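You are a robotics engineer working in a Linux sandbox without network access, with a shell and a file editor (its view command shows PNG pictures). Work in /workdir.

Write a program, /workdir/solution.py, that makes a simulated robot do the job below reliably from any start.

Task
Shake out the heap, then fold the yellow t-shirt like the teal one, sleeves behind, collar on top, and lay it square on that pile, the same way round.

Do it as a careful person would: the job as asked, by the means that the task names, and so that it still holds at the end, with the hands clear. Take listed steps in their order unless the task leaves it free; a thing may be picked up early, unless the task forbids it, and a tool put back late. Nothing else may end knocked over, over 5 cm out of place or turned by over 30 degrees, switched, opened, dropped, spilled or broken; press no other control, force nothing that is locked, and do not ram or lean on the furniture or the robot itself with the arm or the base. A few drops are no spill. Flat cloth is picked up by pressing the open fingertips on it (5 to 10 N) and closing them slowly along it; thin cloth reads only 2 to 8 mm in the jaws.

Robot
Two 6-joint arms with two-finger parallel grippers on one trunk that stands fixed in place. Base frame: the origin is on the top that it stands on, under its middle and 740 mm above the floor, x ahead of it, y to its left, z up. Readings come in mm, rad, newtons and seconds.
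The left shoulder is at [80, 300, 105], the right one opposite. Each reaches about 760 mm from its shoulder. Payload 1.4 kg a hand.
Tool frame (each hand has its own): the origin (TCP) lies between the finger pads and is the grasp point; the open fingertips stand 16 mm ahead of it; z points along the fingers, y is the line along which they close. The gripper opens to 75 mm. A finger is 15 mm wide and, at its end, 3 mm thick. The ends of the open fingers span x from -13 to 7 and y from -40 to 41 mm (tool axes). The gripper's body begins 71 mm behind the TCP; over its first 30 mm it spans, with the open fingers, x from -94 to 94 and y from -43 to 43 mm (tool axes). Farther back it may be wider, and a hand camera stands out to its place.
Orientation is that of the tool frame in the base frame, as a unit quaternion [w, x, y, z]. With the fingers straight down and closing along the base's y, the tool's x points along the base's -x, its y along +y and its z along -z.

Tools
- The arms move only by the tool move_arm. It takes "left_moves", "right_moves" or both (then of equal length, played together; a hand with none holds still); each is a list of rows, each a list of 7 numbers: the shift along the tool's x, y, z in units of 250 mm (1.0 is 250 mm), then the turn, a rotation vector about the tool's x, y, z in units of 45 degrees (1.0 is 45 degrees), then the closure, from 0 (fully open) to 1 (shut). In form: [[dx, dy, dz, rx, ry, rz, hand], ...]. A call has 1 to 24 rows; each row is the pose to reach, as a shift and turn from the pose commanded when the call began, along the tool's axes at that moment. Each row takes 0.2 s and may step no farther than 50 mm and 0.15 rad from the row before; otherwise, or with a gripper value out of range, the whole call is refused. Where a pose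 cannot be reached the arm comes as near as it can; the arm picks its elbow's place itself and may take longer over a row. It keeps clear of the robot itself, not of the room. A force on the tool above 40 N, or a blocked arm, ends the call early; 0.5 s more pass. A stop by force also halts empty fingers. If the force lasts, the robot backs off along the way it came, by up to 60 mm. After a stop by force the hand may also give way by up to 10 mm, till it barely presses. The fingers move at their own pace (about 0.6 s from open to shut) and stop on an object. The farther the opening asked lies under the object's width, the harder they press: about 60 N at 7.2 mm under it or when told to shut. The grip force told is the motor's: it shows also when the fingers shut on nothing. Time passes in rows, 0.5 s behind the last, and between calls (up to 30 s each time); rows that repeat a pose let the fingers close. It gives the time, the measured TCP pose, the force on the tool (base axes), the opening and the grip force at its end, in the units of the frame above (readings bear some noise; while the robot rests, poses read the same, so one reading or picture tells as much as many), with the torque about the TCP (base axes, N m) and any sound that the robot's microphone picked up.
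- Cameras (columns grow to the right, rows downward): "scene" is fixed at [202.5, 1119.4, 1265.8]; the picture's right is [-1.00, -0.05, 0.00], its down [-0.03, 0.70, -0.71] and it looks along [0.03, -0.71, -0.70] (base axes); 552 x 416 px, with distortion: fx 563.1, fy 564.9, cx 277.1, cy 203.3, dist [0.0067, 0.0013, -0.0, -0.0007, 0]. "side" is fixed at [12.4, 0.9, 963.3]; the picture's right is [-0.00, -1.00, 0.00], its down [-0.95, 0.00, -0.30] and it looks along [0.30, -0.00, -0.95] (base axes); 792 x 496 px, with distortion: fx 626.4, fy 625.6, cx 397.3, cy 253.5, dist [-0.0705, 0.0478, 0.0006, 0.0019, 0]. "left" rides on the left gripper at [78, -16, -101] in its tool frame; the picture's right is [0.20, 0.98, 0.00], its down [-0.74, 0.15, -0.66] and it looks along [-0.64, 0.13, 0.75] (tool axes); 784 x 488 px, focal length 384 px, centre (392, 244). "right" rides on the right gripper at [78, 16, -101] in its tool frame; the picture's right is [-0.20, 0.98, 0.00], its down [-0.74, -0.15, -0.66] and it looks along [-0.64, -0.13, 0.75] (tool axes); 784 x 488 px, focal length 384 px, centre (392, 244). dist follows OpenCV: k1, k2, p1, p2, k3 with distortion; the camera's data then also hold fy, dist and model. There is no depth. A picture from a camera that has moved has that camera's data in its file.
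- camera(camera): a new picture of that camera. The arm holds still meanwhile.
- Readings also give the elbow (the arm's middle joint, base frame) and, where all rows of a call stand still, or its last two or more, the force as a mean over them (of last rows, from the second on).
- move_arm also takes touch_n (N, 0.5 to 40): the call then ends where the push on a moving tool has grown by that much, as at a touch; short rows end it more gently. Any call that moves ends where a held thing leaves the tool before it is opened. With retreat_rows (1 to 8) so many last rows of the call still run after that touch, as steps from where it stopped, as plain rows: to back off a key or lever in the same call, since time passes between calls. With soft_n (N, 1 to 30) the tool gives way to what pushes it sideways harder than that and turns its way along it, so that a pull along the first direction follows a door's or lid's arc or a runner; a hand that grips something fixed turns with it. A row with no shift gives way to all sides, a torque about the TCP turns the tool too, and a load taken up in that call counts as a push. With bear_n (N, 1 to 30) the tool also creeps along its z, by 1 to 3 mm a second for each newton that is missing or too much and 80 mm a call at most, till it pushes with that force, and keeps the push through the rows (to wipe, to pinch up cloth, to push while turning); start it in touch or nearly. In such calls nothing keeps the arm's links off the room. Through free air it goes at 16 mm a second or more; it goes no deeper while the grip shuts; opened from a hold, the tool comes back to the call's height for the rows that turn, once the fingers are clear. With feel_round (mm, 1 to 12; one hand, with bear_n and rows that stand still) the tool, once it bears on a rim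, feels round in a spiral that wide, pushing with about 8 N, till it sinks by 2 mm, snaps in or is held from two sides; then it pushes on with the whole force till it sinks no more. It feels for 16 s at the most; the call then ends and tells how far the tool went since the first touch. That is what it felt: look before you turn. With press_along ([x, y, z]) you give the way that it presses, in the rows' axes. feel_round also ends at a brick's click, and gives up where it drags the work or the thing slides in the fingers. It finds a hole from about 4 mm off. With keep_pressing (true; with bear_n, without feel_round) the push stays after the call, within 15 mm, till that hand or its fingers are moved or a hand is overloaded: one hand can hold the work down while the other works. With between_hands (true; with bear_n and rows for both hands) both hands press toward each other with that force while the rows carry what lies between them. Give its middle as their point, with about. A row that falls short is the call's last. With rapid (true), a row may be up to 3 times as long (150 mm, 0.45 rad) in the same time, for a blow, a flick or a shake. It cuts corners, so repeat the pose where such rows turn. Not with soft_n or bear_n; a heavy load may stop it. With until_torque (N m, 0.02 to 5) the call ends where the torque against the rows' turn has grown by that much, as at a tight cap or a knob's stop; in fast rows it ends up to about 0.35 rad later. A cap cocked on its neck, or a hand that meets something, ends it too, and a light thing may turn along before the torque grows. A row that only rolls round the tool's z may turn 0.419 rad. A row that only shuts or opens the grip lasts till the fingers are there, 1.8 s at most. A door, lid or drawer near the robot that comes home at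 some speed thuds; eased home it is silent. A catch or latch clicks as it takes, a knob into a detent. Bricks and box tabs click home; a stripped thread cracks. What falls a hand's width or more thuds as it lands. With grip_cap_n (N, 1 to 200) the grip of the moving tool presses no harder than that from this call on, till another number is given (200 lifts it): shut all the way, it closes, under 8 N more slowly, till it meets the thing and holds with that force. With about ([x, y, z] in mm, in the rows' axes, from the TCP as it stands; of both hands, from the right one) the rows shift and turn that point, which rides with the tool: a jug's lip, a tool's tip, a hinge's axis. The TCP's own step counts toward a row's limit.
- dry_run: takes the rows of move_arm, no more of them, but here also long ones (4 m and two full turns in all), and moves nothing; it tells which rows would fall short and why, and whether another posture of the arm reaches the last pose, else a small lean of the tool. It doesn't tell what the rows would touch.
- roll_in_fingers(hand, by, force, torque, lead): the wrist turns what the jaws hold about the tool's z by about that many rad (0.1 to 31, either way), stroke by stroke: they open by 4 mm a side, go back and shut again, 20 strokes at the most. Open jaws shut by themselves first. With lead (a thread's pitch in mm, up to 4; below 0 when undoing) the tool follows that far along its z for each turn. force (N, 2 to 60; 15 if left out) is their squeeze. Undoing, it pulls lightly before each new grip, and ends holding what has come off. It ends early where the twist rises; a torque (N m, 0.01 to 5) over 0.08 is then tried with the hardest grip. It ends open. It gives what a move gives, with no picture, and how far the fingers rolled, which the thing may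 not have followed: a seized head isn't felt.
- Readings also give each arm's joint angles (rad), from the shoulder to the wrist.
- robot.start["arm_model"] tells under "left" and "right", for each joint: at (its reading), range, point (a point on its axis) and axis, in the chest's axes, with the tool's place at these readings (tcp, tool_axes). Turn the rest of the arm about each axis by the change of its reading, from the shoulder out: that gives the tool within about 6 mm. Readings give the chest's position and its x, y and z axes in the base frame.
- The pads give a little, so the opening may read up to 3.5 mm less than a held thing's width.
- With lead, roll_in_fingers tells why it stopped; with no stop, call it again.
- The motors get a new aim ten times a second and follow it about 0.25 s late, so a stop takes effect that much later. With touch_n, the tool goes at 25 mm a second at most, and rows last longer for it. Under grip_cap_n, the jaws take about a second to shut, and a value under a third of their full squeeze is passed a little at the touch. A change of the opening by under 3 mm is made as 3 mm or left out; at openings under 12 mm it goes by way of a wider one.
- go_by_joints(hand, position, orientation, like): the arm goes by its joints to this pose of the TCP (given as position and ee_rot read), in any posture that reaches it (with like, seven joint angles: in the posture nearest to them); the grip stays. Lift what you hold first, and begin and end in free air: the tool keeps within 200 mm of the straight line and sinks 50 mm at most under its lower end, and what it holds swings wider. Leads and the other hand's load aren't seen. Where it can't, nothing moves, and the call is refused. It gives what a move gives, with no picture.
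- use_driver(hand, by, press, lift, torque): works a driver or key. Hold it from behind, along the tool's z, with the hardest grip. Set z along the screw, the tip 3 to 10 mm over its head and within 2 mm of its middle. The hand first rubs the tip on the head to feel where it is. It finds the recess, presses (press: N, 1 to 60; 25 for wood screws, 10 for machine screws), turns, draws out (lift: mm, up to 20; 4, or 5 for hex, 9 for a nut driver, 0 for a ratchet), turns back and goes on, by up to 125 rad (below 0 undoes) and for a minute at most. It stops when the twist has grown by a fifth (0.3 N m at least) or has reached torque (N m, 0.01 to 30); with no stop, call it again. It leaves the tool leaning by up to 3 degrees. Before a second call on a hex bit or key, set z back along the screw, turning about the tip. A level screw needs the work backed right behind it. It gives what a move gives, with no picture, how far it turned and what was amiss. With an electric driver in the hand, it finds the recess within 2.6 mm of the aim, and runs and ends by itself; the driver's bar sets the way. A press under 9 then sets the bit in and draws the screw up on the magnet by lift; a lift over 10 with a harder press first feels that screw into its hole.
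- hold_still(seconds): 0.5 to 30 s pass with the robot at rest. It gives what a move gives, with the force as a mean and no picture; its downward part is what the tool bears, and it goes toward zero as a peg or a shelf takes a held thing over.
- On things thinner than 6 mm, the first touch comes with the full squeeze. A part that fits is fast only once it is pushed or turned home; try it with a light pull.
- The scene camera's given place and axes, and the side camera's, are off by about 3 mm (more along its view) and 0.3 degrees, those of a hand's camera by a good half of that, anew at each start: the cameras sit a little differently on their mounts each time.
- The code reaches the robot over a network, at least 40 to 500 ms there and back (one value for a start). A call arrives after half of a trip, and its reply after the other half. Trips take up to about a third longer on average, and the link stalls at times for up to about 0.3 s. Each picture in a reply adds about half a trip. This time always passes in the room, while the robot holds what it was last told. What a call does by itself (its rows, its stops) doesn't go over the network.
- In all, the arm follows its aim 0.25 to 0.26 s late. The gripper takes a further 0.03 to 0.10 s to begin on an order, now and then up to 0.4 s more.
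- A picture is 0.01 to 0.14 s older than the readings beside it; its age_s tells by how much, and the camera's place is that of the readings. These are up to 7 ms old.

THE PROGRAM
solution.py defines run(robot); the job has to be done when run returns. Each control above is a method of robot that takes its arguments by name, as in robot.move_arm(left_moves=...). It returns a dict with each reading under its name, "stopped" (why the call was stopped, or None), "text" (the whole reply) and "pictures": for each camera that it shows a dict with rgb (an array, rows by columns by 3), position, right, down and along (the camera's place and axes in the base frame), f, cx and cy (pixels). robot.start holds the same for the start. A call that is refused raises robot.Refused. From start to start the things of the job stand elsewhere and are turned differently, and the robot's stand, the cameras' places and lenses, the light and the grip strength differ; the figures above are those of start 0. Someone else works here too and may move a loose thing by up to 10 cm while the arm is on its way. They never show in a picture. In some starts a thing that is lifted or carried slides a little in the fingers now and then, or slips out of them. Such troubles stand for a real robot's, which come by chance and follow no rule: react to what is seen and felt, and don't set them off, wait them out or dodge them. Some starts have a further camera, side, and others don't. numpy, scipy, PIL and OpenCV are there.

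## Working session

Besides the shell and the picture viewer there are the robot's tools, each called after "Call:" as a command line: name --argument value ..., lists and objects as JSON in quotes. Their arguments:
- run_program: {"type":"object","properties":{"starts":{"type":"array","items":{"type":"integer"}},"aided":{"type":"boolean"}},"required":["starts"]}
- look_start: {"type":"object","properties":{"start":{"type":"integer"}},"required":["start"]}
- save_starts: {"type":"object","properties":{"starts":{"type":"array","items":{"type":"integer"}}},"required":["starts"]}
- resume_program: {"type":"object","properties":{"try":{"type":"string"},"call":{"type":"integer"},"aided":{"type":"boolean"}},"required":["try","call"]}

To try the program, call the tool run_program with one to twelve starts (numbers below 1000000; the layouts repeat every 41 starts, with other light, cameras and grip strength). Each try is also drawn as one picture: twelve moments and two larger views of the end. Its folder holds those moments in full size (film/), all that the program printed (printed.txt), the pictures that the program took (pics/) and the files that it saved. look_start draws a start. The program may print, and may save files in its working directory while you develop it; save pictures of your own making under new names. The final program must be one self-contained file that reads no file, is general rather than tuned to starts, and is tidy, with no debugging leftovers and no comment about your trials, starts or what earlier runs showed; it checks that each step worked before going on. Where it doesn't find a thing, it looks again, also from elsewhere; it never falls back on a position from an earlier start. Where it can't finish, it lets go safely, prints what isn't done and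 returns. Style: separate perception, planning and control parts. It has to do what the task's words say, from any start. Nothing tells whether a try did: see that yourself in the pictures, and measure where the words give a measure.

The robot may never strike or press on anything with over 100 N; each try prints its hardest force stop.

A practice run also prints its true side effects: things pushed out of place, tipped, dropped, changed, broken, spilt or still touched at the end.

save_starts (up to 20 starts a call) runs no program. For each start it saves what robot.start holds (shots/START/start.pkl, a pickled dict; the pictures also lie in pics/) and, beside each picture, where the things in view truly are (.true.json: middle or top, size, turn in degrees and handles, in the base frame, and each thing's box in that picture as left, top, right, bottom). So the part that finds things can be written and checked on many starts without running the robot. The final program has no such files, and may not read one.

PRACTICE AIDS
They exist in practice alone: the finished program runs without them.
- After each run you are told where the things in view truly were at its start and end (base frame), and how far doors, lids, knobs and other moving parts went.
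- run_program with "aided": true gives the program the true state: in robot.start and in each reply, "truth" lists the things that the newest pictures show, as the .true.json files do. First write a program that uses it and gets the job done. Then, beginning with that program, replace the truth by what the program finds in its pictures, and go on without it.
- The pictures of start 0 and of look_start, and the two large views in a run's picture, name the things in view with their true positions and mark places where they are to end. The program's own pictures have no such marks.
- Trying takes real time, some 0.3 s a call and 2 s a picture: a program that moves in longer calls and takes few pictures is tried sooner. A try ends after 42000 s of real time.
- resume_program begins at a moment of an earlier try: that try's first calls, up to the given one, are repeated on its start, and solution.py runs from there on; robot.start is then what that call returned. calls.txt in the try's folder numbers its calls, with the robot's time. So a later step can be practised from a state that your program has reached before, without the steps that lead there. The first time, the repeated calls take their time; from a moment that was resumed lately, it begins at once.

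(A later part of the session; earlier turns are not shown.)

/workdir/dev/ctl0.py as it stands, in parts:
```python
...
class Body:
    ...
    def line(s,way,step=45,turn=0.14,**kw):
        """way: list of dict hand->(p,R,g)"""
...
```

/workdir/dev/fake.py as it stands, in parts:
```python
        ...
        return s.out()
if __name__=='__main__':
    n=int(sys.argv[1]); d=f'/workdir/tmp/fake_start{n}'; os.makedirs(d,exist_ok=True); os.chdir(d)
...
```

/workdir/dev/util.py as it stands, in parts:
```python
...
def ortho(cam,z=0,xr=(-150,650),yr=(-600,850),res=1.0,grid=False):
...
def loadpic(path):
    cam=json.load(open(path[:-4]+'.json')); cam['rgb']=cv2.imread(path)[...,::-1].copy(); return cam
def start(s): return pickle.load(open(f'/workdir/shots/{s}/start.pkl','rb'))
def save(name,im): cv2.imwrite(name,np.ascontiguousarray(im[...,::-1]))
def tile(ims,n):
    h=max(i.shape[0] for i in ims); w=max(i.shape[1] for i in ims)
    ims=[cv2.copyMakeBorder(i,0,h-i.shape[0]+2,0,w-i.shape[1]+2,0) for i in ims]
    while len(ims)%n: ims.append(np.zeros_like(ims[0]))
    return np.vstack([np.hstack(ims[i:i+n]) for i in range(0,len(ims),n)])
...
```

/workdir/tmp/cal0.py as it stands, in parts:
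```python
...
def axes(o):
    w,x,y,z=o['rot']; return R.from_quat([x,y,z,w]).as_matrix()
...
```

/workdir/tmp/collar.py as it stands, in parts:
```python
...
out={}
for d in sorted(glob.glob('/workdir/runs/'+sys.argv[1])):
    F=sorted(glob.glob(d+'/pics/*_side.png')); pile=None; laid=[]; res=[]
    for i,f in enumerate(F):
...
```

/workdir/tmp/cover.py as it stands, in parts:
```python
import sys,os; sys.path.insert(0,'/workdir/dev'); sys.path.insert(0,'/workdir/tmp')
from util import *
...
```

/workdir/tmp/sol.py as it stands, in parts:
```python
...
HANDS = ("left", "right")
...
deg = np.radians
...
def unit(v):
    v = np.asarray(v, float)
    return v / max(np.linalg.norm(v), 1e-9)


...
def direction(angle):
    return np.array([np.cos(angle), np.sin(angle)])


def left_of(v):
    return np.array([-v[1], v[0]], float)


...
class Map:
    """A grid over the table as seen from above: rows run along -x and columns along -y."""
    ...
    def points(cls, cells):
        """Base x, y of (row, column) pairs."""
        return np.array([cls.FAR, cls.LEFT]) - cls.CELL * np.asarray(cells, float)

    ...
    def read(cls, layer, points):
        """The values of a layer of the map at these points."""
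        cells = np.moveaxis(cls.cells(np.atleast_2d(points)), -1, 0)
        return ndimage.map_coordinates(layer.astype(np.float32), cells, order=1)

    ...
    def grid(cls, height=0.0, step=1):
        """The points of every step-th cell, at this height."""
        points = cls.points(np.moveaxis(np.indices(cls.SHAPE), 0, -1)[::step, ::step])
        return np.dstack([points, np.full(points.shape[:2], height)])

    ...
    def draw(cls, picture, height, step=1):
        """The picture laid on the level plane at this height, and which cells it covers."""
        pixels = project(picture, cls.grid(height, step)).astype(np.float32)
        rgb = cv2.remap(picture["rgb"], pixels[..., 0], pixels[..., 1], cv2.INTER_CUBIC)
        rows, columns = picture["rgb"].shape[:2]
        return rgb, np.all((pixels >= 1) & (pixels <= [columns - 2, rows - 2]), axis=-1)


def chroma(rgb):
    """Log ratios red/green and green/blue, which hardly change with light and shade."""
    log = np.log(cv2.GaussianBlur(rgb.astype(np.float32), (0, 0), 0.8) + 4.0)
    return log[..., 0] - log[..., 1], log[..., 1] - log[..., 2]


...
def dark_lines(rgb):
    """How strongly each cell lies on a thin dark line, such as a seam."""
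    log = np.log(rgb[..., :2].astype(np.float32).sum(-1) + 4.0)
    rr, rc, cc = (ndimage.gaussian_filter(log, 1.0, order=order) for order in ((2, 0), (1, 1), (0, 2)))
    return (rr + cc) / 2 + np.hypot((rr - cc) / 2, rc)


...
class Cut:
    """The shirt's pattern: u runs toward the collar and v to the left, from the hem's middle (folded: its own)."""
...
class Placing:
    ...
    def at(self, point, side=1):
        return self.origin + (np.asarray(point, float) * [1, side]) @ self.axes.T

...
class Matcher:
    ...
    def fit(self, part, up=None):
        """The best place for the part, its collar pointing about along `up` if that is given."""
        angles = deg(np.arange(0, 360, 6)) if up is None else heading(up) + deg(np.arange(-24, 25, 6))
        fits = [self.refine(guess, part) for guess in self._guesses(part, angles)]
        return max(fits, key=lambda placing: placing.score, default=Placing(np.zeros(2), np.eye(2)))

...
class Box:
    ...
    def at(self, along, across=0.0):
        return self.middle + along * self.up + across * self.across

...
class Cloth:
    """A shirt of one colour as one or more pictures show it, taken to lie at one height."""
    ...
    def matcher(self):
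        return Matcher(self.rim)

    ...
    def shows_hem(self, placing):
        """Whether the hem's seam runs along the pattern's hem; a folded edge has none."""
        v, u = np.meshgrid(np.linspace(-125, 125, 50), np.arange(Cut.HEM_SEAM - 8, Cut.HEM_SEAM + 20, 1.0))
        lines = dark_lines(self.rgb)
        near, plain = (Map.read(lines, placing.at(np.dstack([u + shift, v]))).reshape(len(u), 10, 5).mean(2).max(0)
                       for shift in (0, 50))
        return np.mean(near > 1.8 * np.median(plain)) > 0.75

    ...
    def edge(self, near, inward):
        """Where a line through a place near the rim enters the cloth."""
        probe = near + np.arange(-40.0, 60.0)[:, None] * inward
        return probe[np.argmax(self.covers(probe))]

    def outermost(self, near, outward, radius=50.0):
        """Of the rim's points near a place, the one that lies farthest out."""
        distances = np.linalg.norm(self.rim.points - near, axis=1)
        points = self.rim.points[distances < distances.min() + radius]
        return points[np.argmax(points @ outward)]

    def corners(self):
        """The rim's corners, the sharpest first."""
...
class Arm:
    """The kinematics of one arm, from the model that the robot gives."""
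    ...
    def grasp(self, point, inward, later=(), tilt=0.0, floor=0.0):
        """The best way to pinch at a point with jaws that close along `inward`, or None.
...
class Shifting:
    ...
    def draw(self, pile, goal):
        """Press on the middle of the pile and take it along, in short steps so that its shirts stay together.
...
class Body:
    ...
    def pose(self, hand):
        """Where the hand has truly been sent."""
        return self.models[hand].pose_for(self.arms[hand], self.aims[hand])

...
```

View /workdir/tmp/b.png

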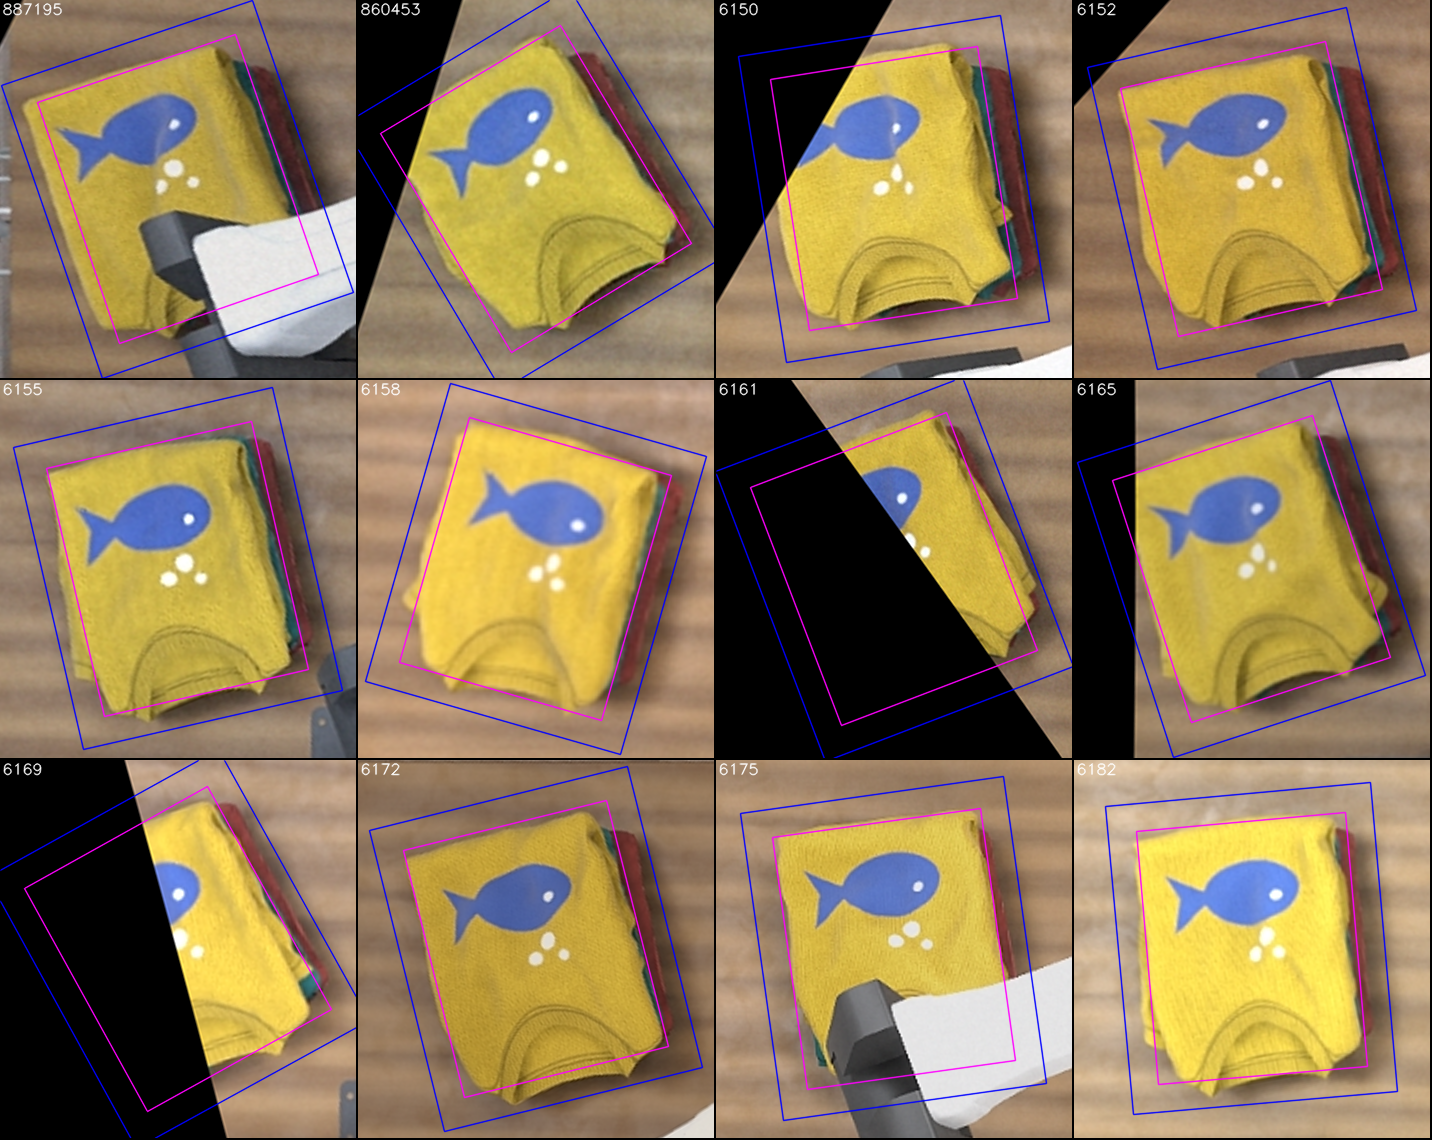

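View /workdir/tmp/a.png

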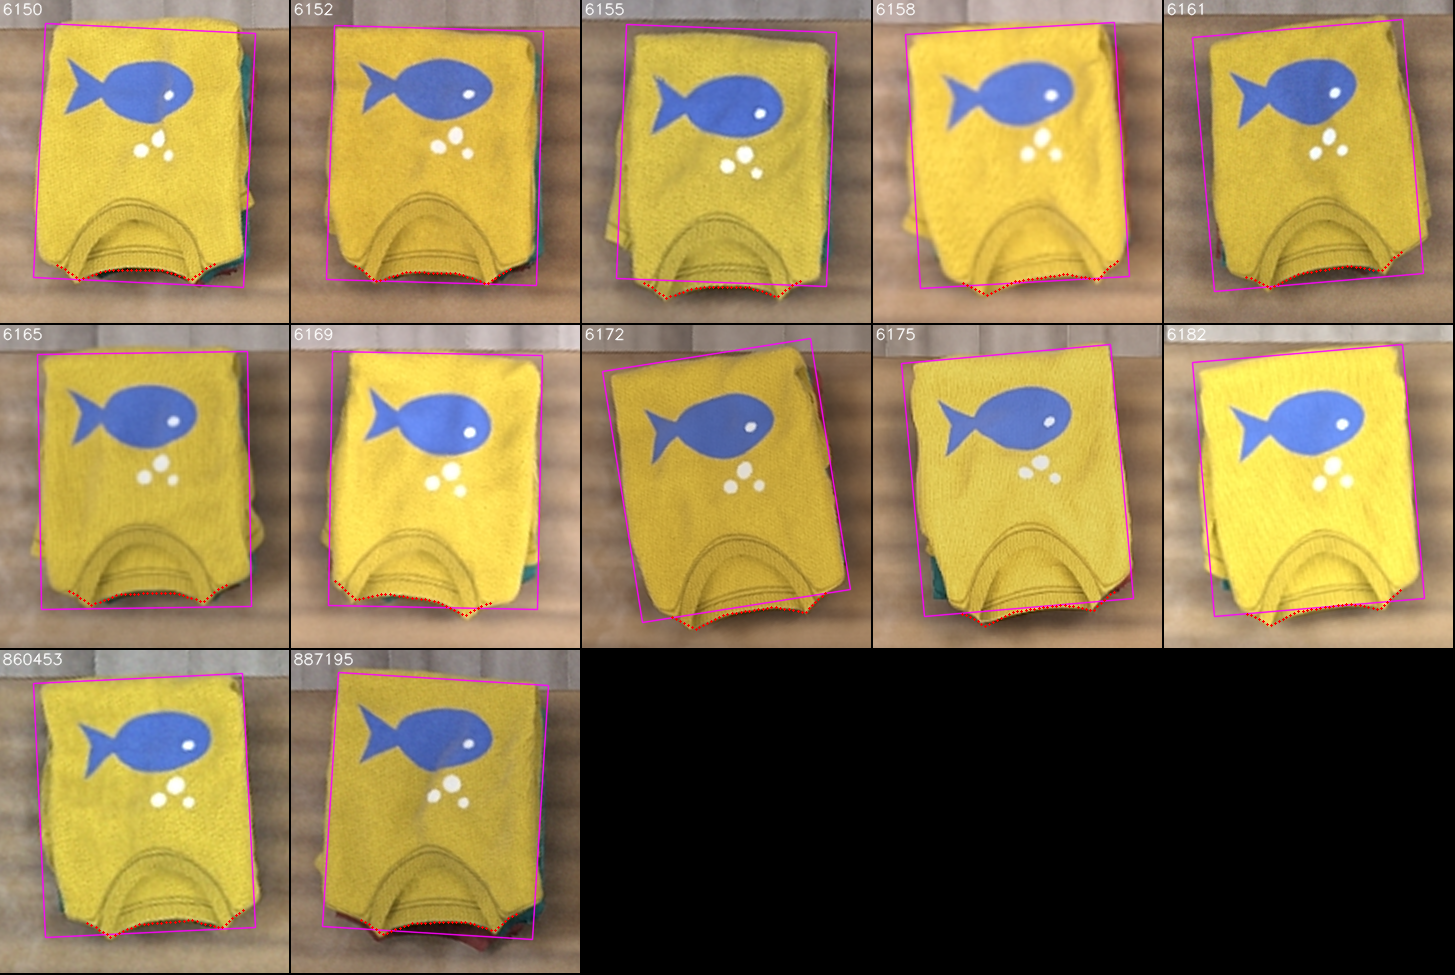

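Call:
run_program --starts '[41001,41004,41007,41010,41012,41014,41016,41018,41021,41024,41026,41028]'

```text
start 41001: the program ran to its end; ended at 1250 s after 521 calls; force stops 0; side effects: none; picture: runs/073_start41001/film.png
truly, at the start (base frame, mm): yellow t-shirt middle [333.0, -221.0, 32.0], its own corners (two of the hem, then the upper outer ends) [[254.0, -225.0, 1.0], [326.0, -216.0, 1.0], [382.0, -319.0, 1.0], [278.0, -144.0, 1.0]], the middle of its top edge [417.0, -243.0, 5.0], 20% lying open; folded teal t-shirt middle [330.0, 400.0, 31.0], turned 66.0 degrees; folded red t-shirt middle [332.0, 391.0, 10.0], turned 64.0 degrees
truly, at the end (base frame, mm): yellow t-shirt middle [304.0, -97.0, 12.0], its own corners (two of the hem, then the upper outer ends) [[475.0, -124.0, 4.0], [493.0, 65.0, 7.0], [166.0, 66.0, 16.0], [229.0, -258.0, 35.0]], the middle of its top edge [283.0, -150.0, 34.0], 54% lying open; folded teal t-shirt middle [342.0, 395.0, 31.0], turned 66.0 degrees; folded red t-shirt middle [341.0, 389.0, 10.0], turned 63.0 degrees; iron plug middle [-172.0, 500.0, 340.0], turned -90.0 degrees
Not done: the yellow t-shirt is not shaken out (the shirt doesn't come to lie flat).

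start 41004: the program ran to its end; ended at 480 s after 229 calls; force stops 0; side effects: none; picture: runs/073_start41004/film.png
truly, at the start (base frame, mm): yellow t-shirt middle [327.0, -239.0, 32.0], its own corners (two of the hem, then the upper outer ends) [[406.0, -235.0, 1.0], [334.0, -244.0, 1.0], [278.0, -141.0, 1.0], [382.0, -316.0, 1.0]], the middle of its top edge [243.0, -217.0, 5.0], 21% lying open; folded teal t-shirt middle [299.0, 368.0, 31.0], turned 82.0 degrees; folded red t-shirt middle [301.0, 370.0, 10.0], turned 79.0 degrees
truly, at the end (base frame, mm): yellow t-shirt middle [322.0, 360.0, 54.0], its own corners (two of the hem, then the upper outer ends) [[236.0, 299.0, 45.0], [255.0, 418.0, 47.0], [317.0, 346.0, 59.0], [270.0, 394.0, 61.0]], the middle of its top edge [196.0, 360.0, 43.0], 29% lying open; folded teal t-shirt middle [311.0, 361.0, 31.0], turned 86.0 degrees; folded red t-shirt middle [308.0, 357.0, 10.0], turned 86.0 degrees
The yellow t-shirt lies folded on the pile.

start 41007: the program ran to its end; ended at 635 s after 257 calls; force stops 0; side effects: none; picture: runs/073_start41007/film.png
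truly, at the start (base frame, mm): yellow t-shirt middle [333.0, -221.0, 32.0], its own corners (two of the hem, then the upper outer ends) [[254.0, -225.0, 1.0], [326.0, -216.0, 1.0], [382.0, -319.0, 1.0], [278.0, -144.0, 1.0]], the middle of its top edge [417.0, -243.0, 5.0], 20% lying open; folded teal t-shirt middle [287.0, 424.0, 31.0], turned 112.0 degrees; folded red t-shirt middle [290.0, 421.0, 10.0], turned 109.0 degrees
truly, at the end (base frame, mm): yellow t-shirt middle [303.0, 428.0, 53.0], its own corners (two of the hem, then the upper outer ends) [[263.0, 311.0, 44.0], [193.0, 448.0, 45.0], [264.0, 417.0, 60.0], [253.0, 411.0, 47.0]], the middle of its top edge [192.0, 383.0, 43.0], 29% lying open; folded teal t-shirt middle [295.0, 428.0, 31.0], turned 112.0 degrees; folded red t-shirt middle [300.0, 421.0, 10.0], turned 112.0 degrees; linen press plug middle [-172.0, 500.0, 220.0], turned -90.0 degrees; iron plug middle [-172.0, 500.0, 340.0], turned -90.0 degrees; iron cord middle [-226.0, 550.0, 176.0]
The yellow t-shirt lies folded on the pile.

start 41010: the program ran to its end; ended at 515 s after 244 calls; force stops 0; side effects: none; picture: runs/073_start41010/film.png
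truly, at the start (base frame, mm): yellow t-shirt middle [333.0, -221.0, 32.0], its own corners (two of the hem, then the upper outer ends) [[254.0, -225.0, 1.0], [326.0, -216.0, 1.0], [382.0, -319.0, 1.0], [278.0, -144.0, 1.0]], the middle of its top edge [417.0, -243.0, 5.0], 20% lying open; folded teal t-shirt middle [326.0, 460.0, 31.0], turned 117.0 degrees; folded red t-shirt middle [329.0, 461.0, 10.0], turned 114.0 degrees
truly, at the end (base frame, mm): yellow t-shirt middle [339.0, 462.0, 55.0], its own corners (two of the hem, then the upper outer ends) [[279.0, 393.0, 47.0], [237.0, 500.0, 43.0], [338.0, 436.0, 68.0], [304.0, 454.0, 63.0]], the middle of its top edge [228.0, 402.0, 43.0], 29% lying open; folded teal t-shirt middle [328.0, 458.0, 31.0], turned 116.0 degrees; folded red t-shirt middle [329.0, 460.0, 10.0], turned 115.0 degrees; iron cord middle [-226.0, 550.0, 176.0]
The yellow t-shirt lies folded on the pile.

start 41012: the program ran to its end; ended at 552 s after 238 calls; force stops 0; side effects: none; picture: runs/073_start41012/film.png
truly, at the start (base frame, mm): yellow t-shirt middle [327.0, -239.0, 32.0], its own corners (two of the hem, then the upper outer ends) [[406.0, -235.0, 1.0], [334.0, -244.0, 1.0], [278.0, -141.0, 1.0], [382.0, -316.0, 1.0]], the middle of its top edge [243.0, -217.0, 5.0], 21% lying open; folded teal t-shirt middle [285.0, 349.0, 31.0], turned 109.0 degrees; folded red t-shirt middle [287.0, 343.0, 10.0], turned 106.0 degrees
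truly, at the end (base frame, mm): yellow t-shirt middle [295.0, 353.0, 53.0], its own corners (two of the hem, then the upper outer ends) [[233.0, 257.0, 45.0], [188.0, 389.0, 47.0], [282.0, 363.0, 57.0], [250.0, 330.0, 67.0]], the middle of its top edge [189.0, 307.0, 43.0], 30% lying open; folded teal t-shirt middle [292.0, 344.0, 31.0], turned 112.0 degrees; folded red t-shirt middle [293.0, 340.0, 10.0], turned 109.0 degrees; linen press plug middle [-172.0, 500.0, 220.0], turned -90.0 degrees; iron plug middle [-172.0, 500.0, 340.0], turned -90.0 degrees; iron cord middle [-226.0, 550.0, 176.0]
The yellow t-shirt lies folded on the pile.

start 41014: the program ran to its end; ended at 1567 s after 669 calls; force stops 0; side effects: none; picture: runs/073_start41014/film.png
truly, at the start (base frame, mm): yellow t-shirt middle [333.0, -121.0, 32.0], its own corners (two of the hem, then the upper outer ends) [[254.0, -125.0, 1.0], [326.0, -116.0, 1.0], [382.0, -219.0, 1.0], [278.0, -44.0, 1.0]], the middle of its top edge [417.0, -143.0, 5.0], 20% lying open; folded red t-shirt middle [191.0, 536.0, 10.0], turned 73.0 degrees; folded teal t-shirt middle [189.0, 538.0, 31.0], turned 76.0 degrees
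truly, at the end (base frame, mm): yellow t-shirt middle [207.0, 544.0, 54.0], its own corners (two of the hem, then the upper outer ends) [[126.0, 497.0, 45.0], [125.0, 612.0, 46.0], [144.0, 574.0, 48.0], [195.0, 558.0, 46.0]], the middle of its top edge [85.0, 561.0, 43.0], 29% lying open; folded teal t-shirt middle [196.0, 544.0, 31.0], turned 84.0 degrees; folded red t-shirt middle [192.0, 548.0, 10.0], turned 82.0 degrees; linen press cord middle [-246.0, 508.0, 134.0]
The yellow t-shirt lies folded on the pile.

start 41016: the program ran to its end; ended at 560 s after 228 calls; force stops 0; side effects: none; picture: runs/073_start41016/film.png
truly, at the start (base frame, mm): yellow t-shirt middle [327.0, -239.0, 32.0], its own corners (two of the hem, then the upper outer ends) [[406.0, -235.0, 1.0], [334.0, -244.0, 1.0], [278.0, -141.0, 1.0], [382.0, -316.0, 1.0]], the middle of its top edge [243.0, -217.0, 5.0], 21% lying open; folded teal t-shirt middle [340.0, 322.0, 31.0], turned 70.0 degrees; folded red t-shirt middle [341.0, 315.0, 10.0], turned 67.0 degrees
truly, at the end (base frame, mm): yellow t-shirt middle [357.0, 320.0, 55.0], its own corners (two of the hem, then the upper outer ends) [[253.0, 289.0, 45.0], [288.0, 389.0, 46.0], [319.0, 371.0, 58.0], [310.0, 345.0, 55.0]], the middle of its top edge [242.0, 349.0, 43.0], 27% lying open; folded teal t-shirt middle [342.0, 323.0, 31.0], turned 75.0 degrees; folded red t-shirt middle [343.0, 322.0, 10.0], turned 75.0 degrees
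The yellow t-shirt lies folded on the pile.

start 41018: the program ran to its end; ended at 675 s after 267 calls; force stops 0; side effects: none; picture: runs/073_start41018/film.png
truly, at the start (base frame, mm): yellow t-shirt middle [333.0, -121.0, 32.0], its own corners (two of the hem, then the upper outer ends) [[254.0, -125.0, 1.0], [326.0, -116.0, 1.0], [382.0, -219.0, 1.0], [278.0, -44.0, 1.0]], the middle of its top edge [417.0, -143.0, 5.0], 20% lying open; folded red t-shirt middle [222.0, 562.0, 10.0], turned 77.0 degrees; folded teal t-shirt middle [220.0, 561.0, 31.0], turned 79.0 degrees
truly, at the end (base frame, mm): yellow t-shirt middle [230.0, 540.0, 55.0], its own corners (two of the hem, then the upper outer ends) [[146.0, 479.0, 46.0], [152.0, 588.0, 48.0], [204.0, 529.0, 65.0], [171.0, 539.0, 63.0]], the middle of its top edge [108.0, 547.0, 43.0], 29% lying open; folded teal t-shirt middle [221.0, 540.0, 31.0], turned 88.0 degrees; folded red t-shirt middle [219.0, 538.0, 10.0], turned 86.0 degrees; iron plug middle [-172.0, 600.0, 340.0], turned -90.0 degrees
The yellow t-shirt lies folded on the pile.

start 41021: the program ran to its end; ended at 583 s after 246 calls; force stops 0; side effects: none; picture: runs/073_start41021/film.png
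truly, at the start (base frame, mm): yellow t-shirt middle [327.0, -239.0, 32.0], its own corners (two of the hem, then the upper outer ends) [[406.0, -235.0, 1.0], [334.0, -244.0, 1.0], [278.0, -141.0, 1.0], [382.0, -316.0, 1.0]], the middle of its top edge [243.0, -217.0, 5.0], 21% lying open; folded teal t-shirt middle [287.0, 423.0, 31.0], turned 71.0 degrees; folded red t-shirt middle [289.0, 417.0, 10.0], turned 69.0 degrees
truly, at the end (base frame, mm): yellow t-shirt middle [299.0, 403.0, 54.0], its own corners (two of the hem, then the upper outer ends) [[192.0, 369.0, 43.0], [237.0, 490.0, 47.0], [249.0, 428.0, 62.0], [246.0, 400.0, 58.0]], the middle of its top edge [180.0, 426.0, 43.0], 29% lying open; folded teal t-shirt middle [287.0, 402.0, 31.0], turned 76.0 degrees; folded red t-shirt middle [286.0, 400.0, 10.0], turned 75.0 degrees
The yellow t-shirt lies folded on the pile.

start 41024: the program ran to its end; ended at 1688 s after 646 calls; force stops 0; side effects: none; picture: runs/073_start41024/film.png
truly, at the start (base frame, mm): yellow t-shirt middle [333.0, -221.0, 32.0], its own corners (two of the hem, then the upper outer ends) [[254.0, -225.0, 1.0], [326.0, -216.0, 1.0], [382.0, -319.0, 1.0], [278.0, -144.0, 1.0]], the middle of its top edge [417.0, -243.0, 5.0], 20% lying open; folded teal t-shirt middle [284.0, 406.0, 31.0], turned 65.0 degrees; folded red t-shirt middle [286.0, 397.0, 10.0], turned 62.0 degrees
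truly, at the end (base frame, mm): yellow t-shirt middle [354.0, 13.0, 8.0], its own corners (two of the hem, then the upper outer ends) [[139.0, -23.0, 17.0], [156.0, 5.0, 16.0], [457.0, 111.0, 21.0], [466.0, 27.0, 11.0]], the middle of its top edge [547.0, 1.0, -15.0], 57% lying open; folded teal t-shirt middle [284.0, 406.0, 31.0], turned 65.0 degrees; folded red t-shirt middle [286.0, 397.0, 10.0], turned 62.0 degrees
Not done: the yellow t-shirt is not folded (the attempts are used up).

start 41026: the program ran to its end; ended at 475 s after 227 calls; force stops 0; side effects: none; picture: runs/073_start41026/film.png
truly, at the start (base frame, mm): yellow t-shirt middle [333.0, -221.0, 32.0], its own corners (two of the hem, then the upper outer ends) [[254.0, -225.0, 1.0], [326.0, -216.0, 1.0], [382.0, -319.0, 1.0], [278.0, -144.0, 1.0]], the middle of its top edge [417.0, -243.0, 5.0], 20% lying open; folded teal t-shirt middle [335.0, 362.0, 31.0], turned 101.0 degrees; folded red t-shirt middle [336.0, 353.0, 10.0], turned 99.0 degrees
truly, at the end (base frame, mm): yellow t-shirt middle [344.0, 367.0, 54.0], its own corners (two of the hem, then the upper outer ends) [[261.0, 285.0, 51.0], [235.0, 427.0, 45.0], [302.0, 358.0, 61.0], [298.0, 327.0, 67.0]], the middle of its top edge [238.0, 328.0, 43.0], 28% lying open; folded teal t-shirt middle [336.0, 358.0, 31.0], turned 106.0 degrees; folded red t-shirt middle [334.0, 351.0, 10.0], turned 103.0 degrees
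The yellow t-shirt lies folded on the pile.

start 41028: the program ran to its end; ended at 541 s after 233 calls; force stops 0; side effects: none; picture: runs/073_start41028/film.png
truly, at the start (base frame, mm): yellow t-shirt middle [327.0, -239.0, 32.0], its own corners (two of the hem, then the upper outer ends) [[406.0, -235.0, 1.0], [334.0, -244.0, 1.0], [278.0, -141.0, 1.0], [382.0, -316.0, 1.0]], the middle of its top edge [243.0, -217.0, 5.0], 21% lying open; folded teal t-shirt middle [349.0, 468.0, 31.0], turned 105.0 degrees; folded red t-shirt middle [350.0, 459.0, 10.0], turned 102.0 degrees
truly, at the end (base frame, mm): yellow t-shirt middle [362.0, 471.0, 55.0], its own corners (two of the hem, then the upper outer ends) [[297.0, 388.0, 46.0], [259.0, 486.0, 47.0], [334.0, 453.0, 72.0], [328.0, 475.0, 61.0]], the middle of its top edge [253.0, 421.0, 43.0], 28% lying open; folded teal t-shirt middle [357.0, 471.0, 31.0], turned 113.0 degrees; folded red t-shirt middle [357.0, 467.0, 10.0], turned 111.0 degrees
The yellow t-shirt lies folded on the pile.
```

```bash
cd /workdir && cat > tmp/seq.py <<'E'
"""side pictures of a try taken with both arms parked, where the yellow shirt has changed: run slice res ncol"""
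import sys,os; sys.path.insert(0,'/workdir/dev'); sys.path.insert(0,'/workdir/tmp')
from util import *
import sol
def lp(f):
    p=loadpic(f); return {k:(np.array(v) if isinstance(v,list) else v) for k,v in p.items()}
def seq(r):
    d=glob.glob('/workdir/runs/'+r)[0]; last=None; out=[]
    cache=d+'/seq.pkl'
    if os.path.exists(cache): return pickle.load(open(cache,'rb'))
    for f in sorted(glob.glob(d+'/pics/*_side.png')):
        p=lp(f); rgb,seen=sol.Map.draw(p,10.); g=sol.Map.grid(); reg=seen&(g[...,0]>170)&(g[...,0]<515)&(abs(g[...,1])<220)
        grey=(np.ptp(rgb.astype(int),axis=-1)<0.12*rgb.max(-1)+4)&reg
        if grey.sum()>700: continue
        c=sol.Cloth([p],sol.is_yellow,10.)
        if not c.found: continue
        if last is None or (c.mask^last).sum()>1000: last=c.mask; out.append(f)
    pickle.dump(out,open(cache,'wb')); return out
if __name__=='__main__':
    F=seq(sys.argv[1]); print(len(F)); ims=[]
    for f in F[eval('slice('+sys.argv[2]+')')]:
        im=ortho(lp(f),z=6,xr=(60,600),yr=(-320,320),res=float(sys.argv[3])).copy(); cv2.putText(im,os.path.basename(f)[:3],(2,12),0,0.45,(255,0,255),1,cv2.LINE_AA); ims.append(im)
    save('/workdir/tmp/a.png',tile(ims,int(sys.argv[4])))
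E
python3 tmp/seq.py 073_start41024 0,None 3.4 8
```

```text
6
```

View /workdir/tmp/a.png

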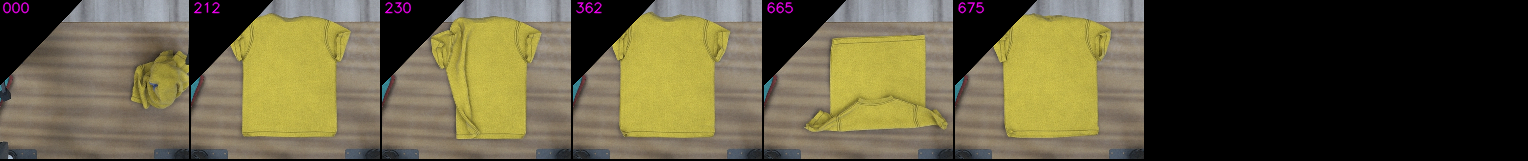

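```bash
cd /workdir && rm runs/073_start41024/seq.pkl && python3 - <<'E'
s=open('tmp/seq.py').read()
s=s.replace("grey=(np.ptp(rgb.astype(int),axis=-1)<0.12*rgb.max(-1)+4)&reg","r_,y_=sol.chroma(rgb); grey=sol.ndimage.binary_opening((r_+y_<0.12)&(y_>-0.25)&(r_>-0.2)&reg,iterations=2)")
open('tmp/seq.py','w').write(s)
E
python3 tmp/seq.py 073_start41024 0,None 3.4 8
```

```text
50
```

View /workdir/tmp/a.png

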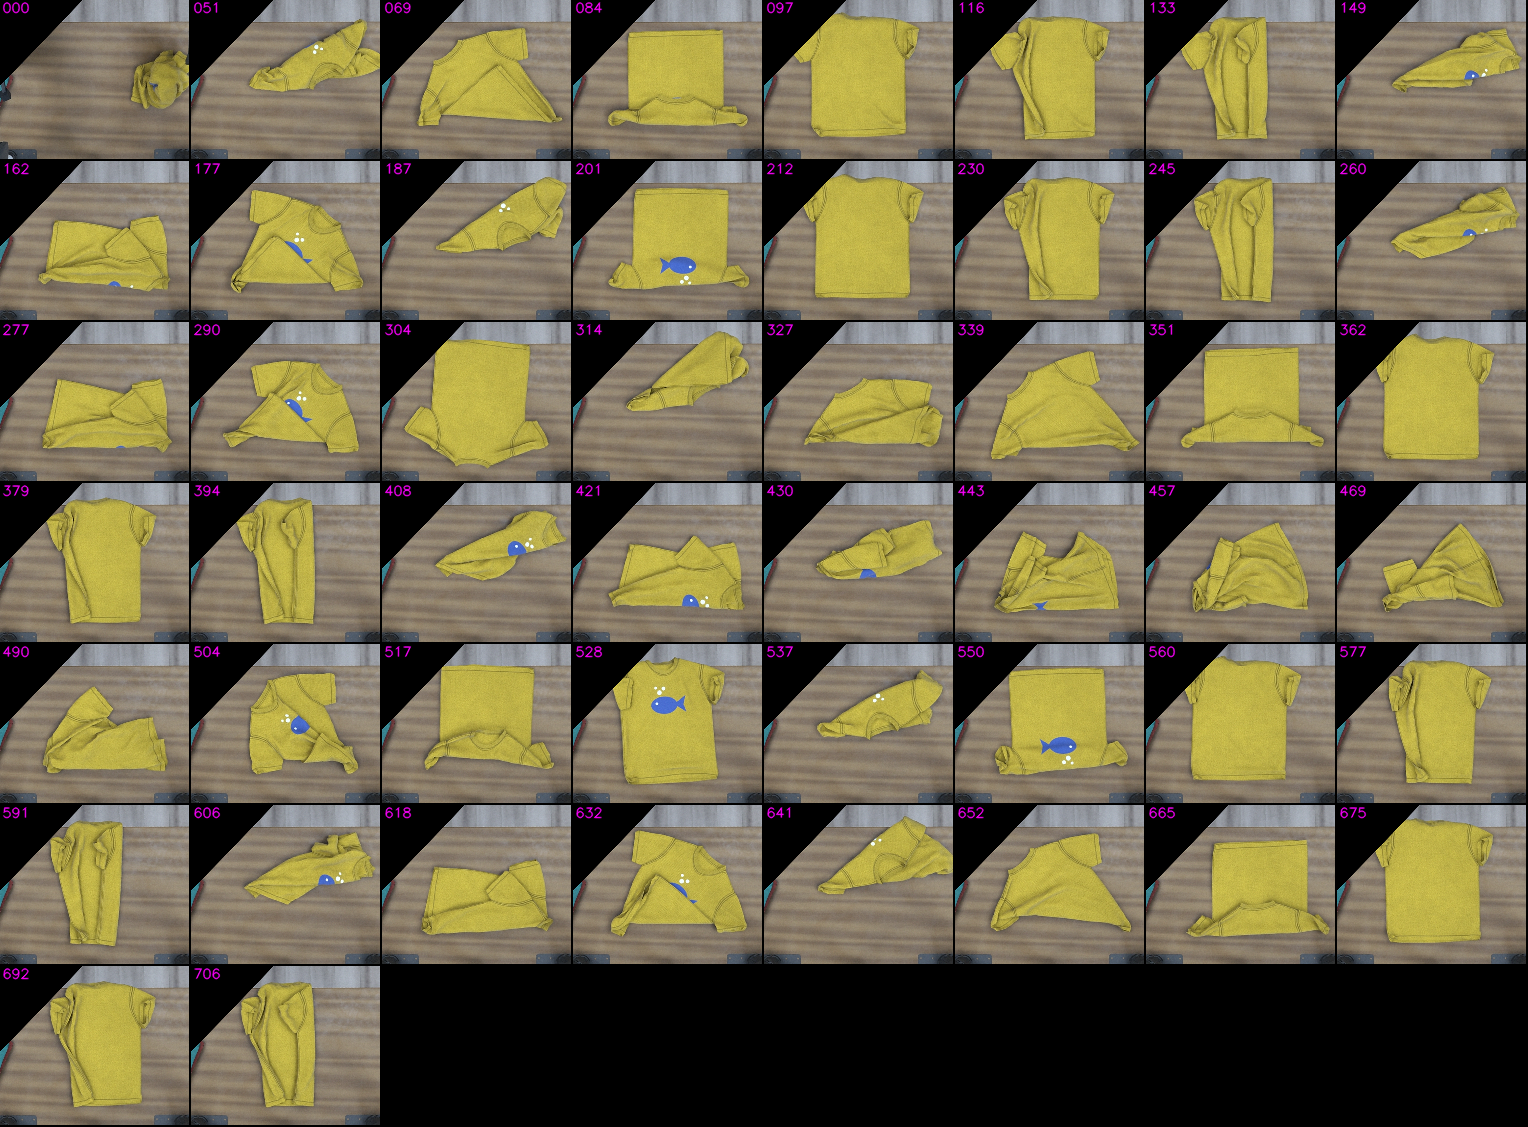

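```bash
cd /workdir && python3 tmp/seq.py 073_start41014 0,None 3.4 8; cp tmp/a.png tmp/b.png; python3 tmp/seq.py 073_start41001 0,None 3.4 8
```

```text
39
39
```

View /workdir/tmp/a.png

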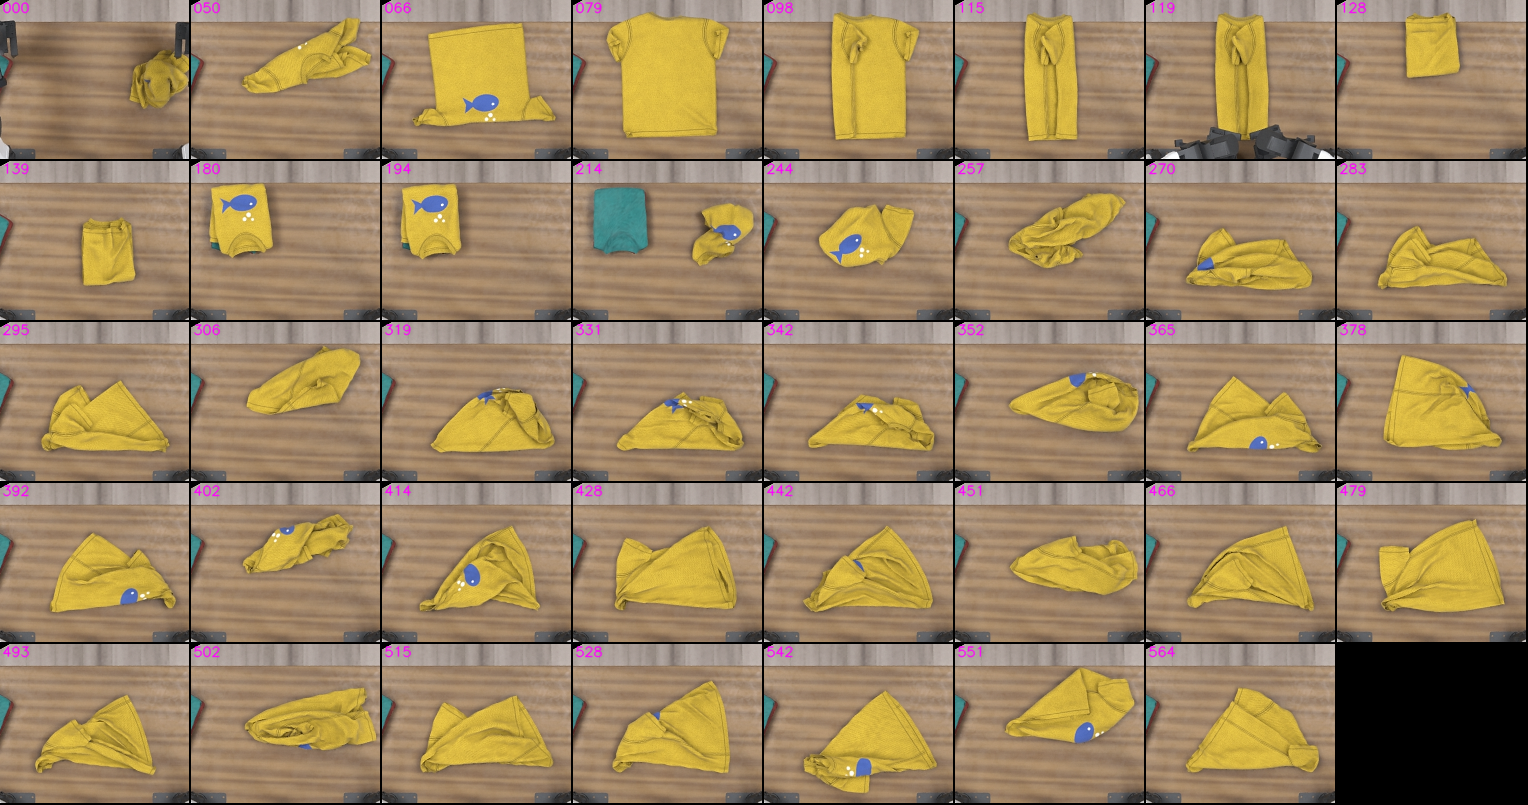

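View /workdir/tmp/b.png

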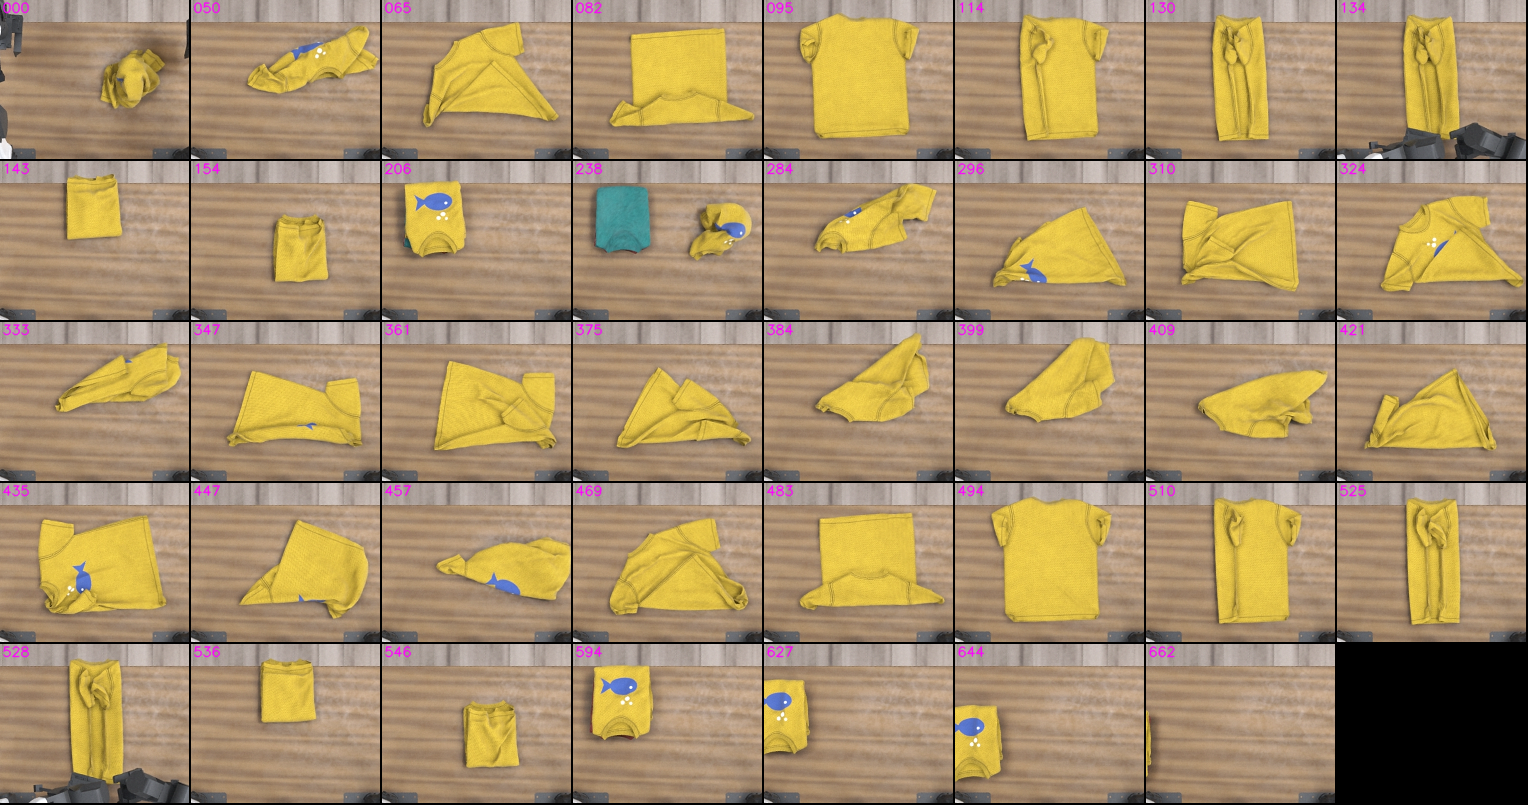

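```bash
cd /workdir && nproc && cat > tmp/mkset.py <<'E'
import sys; sys.path.insert(0,'/workdir/tmp')
from seq import *
from multiprocessing import Pool
def one(d):
    out=[]
    for f in seq(d.split('/')[-1]):
        c=sol.Cloth([lp(f)],sol.is_yellow,4.)
        if c.area>45000 and c.points.mean(0)[1]<120: out.append(f)
    return out
if __name__=='__main__':
    D=sorted(sum([glob.glob('/workdir/runs/'+a) for a in sys.argv[2:]],[]))
    F=sum(Pool(4).map(one,D),[]); print(len(F)); pickle.dump(F,open('/workdir/tmp/'+sys.argv[1],'wb'))
E
time python3 tmp/mkset.py set.pkl "070*" "072*" "073*"; python3 - <<'E'
import sys; sys.path.insert(0,'/workdir/tmp'); sys.path.insert(0,'/workdir/dev')
from util import *; from sol import *
s=start(0); arms={h:Arm(s['arm_model'][h],np.array(s['chest position'])) for h in HANDS}; a=arms['left']; print(a.foot)
for d in (520,560,600,640,680):
    p=a.foot+d*direction(deg(-50)); r=[]
    for k in range(0,180,30):
        g=a.grasp(p,direction(deg(-50+k))); r.append(None if g is None else (round(np.degrees(g.yaw-g.ideal_yaw)),round(np.degrees(np.arccos(min(1,-g.pose.axes[2,2]))))))
    print(d,r)
E
```

```text
2
327
[ 60.  300.1]
520 [(-15, 20), (0, 28), (0, 20), (0, 20), (0, 20), (0, 28)]
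560 [(38, 35), (8, 35), (0, 28), (0, 28), (0, 28), (-7, 35)]
600 [None, (38, 35), (8, 35), (0, 35), (-7, 35), (-38, 35)]
640 [None, None, None, None, None, None]
680 [None, None, None, None, None, None]
real	1m35.070s
user	2m38.005s
sys	0m27.290s
```

```bash
cd /workdir && cat > tmp/hem1.py <<'E'
import sys; sys.path.insert(0,'/workdir/tmp')
from seq import *
from sol import *
from itertools import combinations
def hems(self):
    lines=dark_lines(self.rgb); out=[]
    for a,b in combinations(self.corners()[:8],2):
        L=np.linalg.norm(b-a)
        if not 265<L<345: continue
        inward=unit(left_of(b-a)); inward*=np.sign((self.points.mean(0)-a)@inward)
        chord=np.linspace(a,b,62)[6:-6]
        rim=np.array([self.edge(p,inward) for p in chord]); off=(rim-chord)@inward
        if np.abs(off).max()>35: continue
        u=np.arange(7.,30.)
        near,plain=(Map.read(lines,rim+(u+shift)[:,None,None]*inward).reshape(len(u),10,5).mean(2) for shift in (0,50))
        out.append((np.mean(near.max(0)>1.8*np.median(plain.max(0))),L,off.min(),off.max(),a,b,near,plain))
    return sorted(out,key=lambda o:-o[0])
if __name__=='__main__':
    R=[]
    for f in pickle.load(open('tmp/set.pkl','rb')):
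        c=Cloth([lp(f)],is_yellow,4.); h=c.matcher.fit(Cut.HEM); old=h.score>0.85 and c.shows_hem(h)
        oc=[c.outermost(h.at(Cut.HEM_CORNER,s),-unit(h.up-s*h.across),30.) for s in (1,-1)]
        R.append((f,old,oc,[unit(h.up-s*h.across) for s in (1,-1)],hems(c),c.corners()[:8],[c.inward(p) for p in c.corners()[:8]],c.area))
    pickle.dump(R,open('tmp/hem1.pkl','wb'))
E
time python3 tmp/hem1.py; cat > tmp/hem2.py <<'E'
import sys; sys.path.insert(0,'/workdir/tmp')
from seq import *
R=pickle.load(open('tmp/hem1.pkl','rb')); ims=[]
import collections
print(collections.Counter((bool(r[1]),bool(r[4] and r[4][0][0]>0.75)) for r in R))
sel=[r for r in R if eval(sys.argv[1],dict(old=r[1],H=r[4],best=r[4][0][0] if r[4] else -1,f=r[0],area=r[7]))]; print(len(sel))
res=float(sys.argv[3])
for f,old,oc,_,H,C,_,_ in sel[eval('slice('+sys.argv[2]+')')]:
    im=ortho(lp(f),z=4,xr=(110,570),yr=(-290,250),res=res).copy(); px=lambda p:(int((250-p[1])/res),int((570-p[0])/res))
    cv2.putText(im,f.split('start')[1].replace('/pics/',' ')[:-9],(2,10),0,0.38,(255,0,255),1,cv2.LINE_AA)
    for p in C: cv2.circle(im,px(p),2,(0,0,0),-1)
    for s,L,o0,o1,a,b,_,_ in H:
        if s>0.25: cv2.line(im,px(a),px(b),(255,0,0) if s>0.75 else (0,0,255),1); cv2.putText(im,f'{s:.1f}',px((a+b)/2),0,0.38,(0,0,0),1,cv2.LINE_AA)
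    ims.append(im)
save('tmp/a.png',tile(ims,int(sys.argv[4])))
E
python3 tmp/hem2.py "not old and ('41001' in f or '41014' in f)" 0,None 3.0 8
```

```text
Counter({(False, False): 210, (True, True): 92, (False, True): 25})
50
real	1m17.174s
user	1m14.273s
sys	0m3.048s
```

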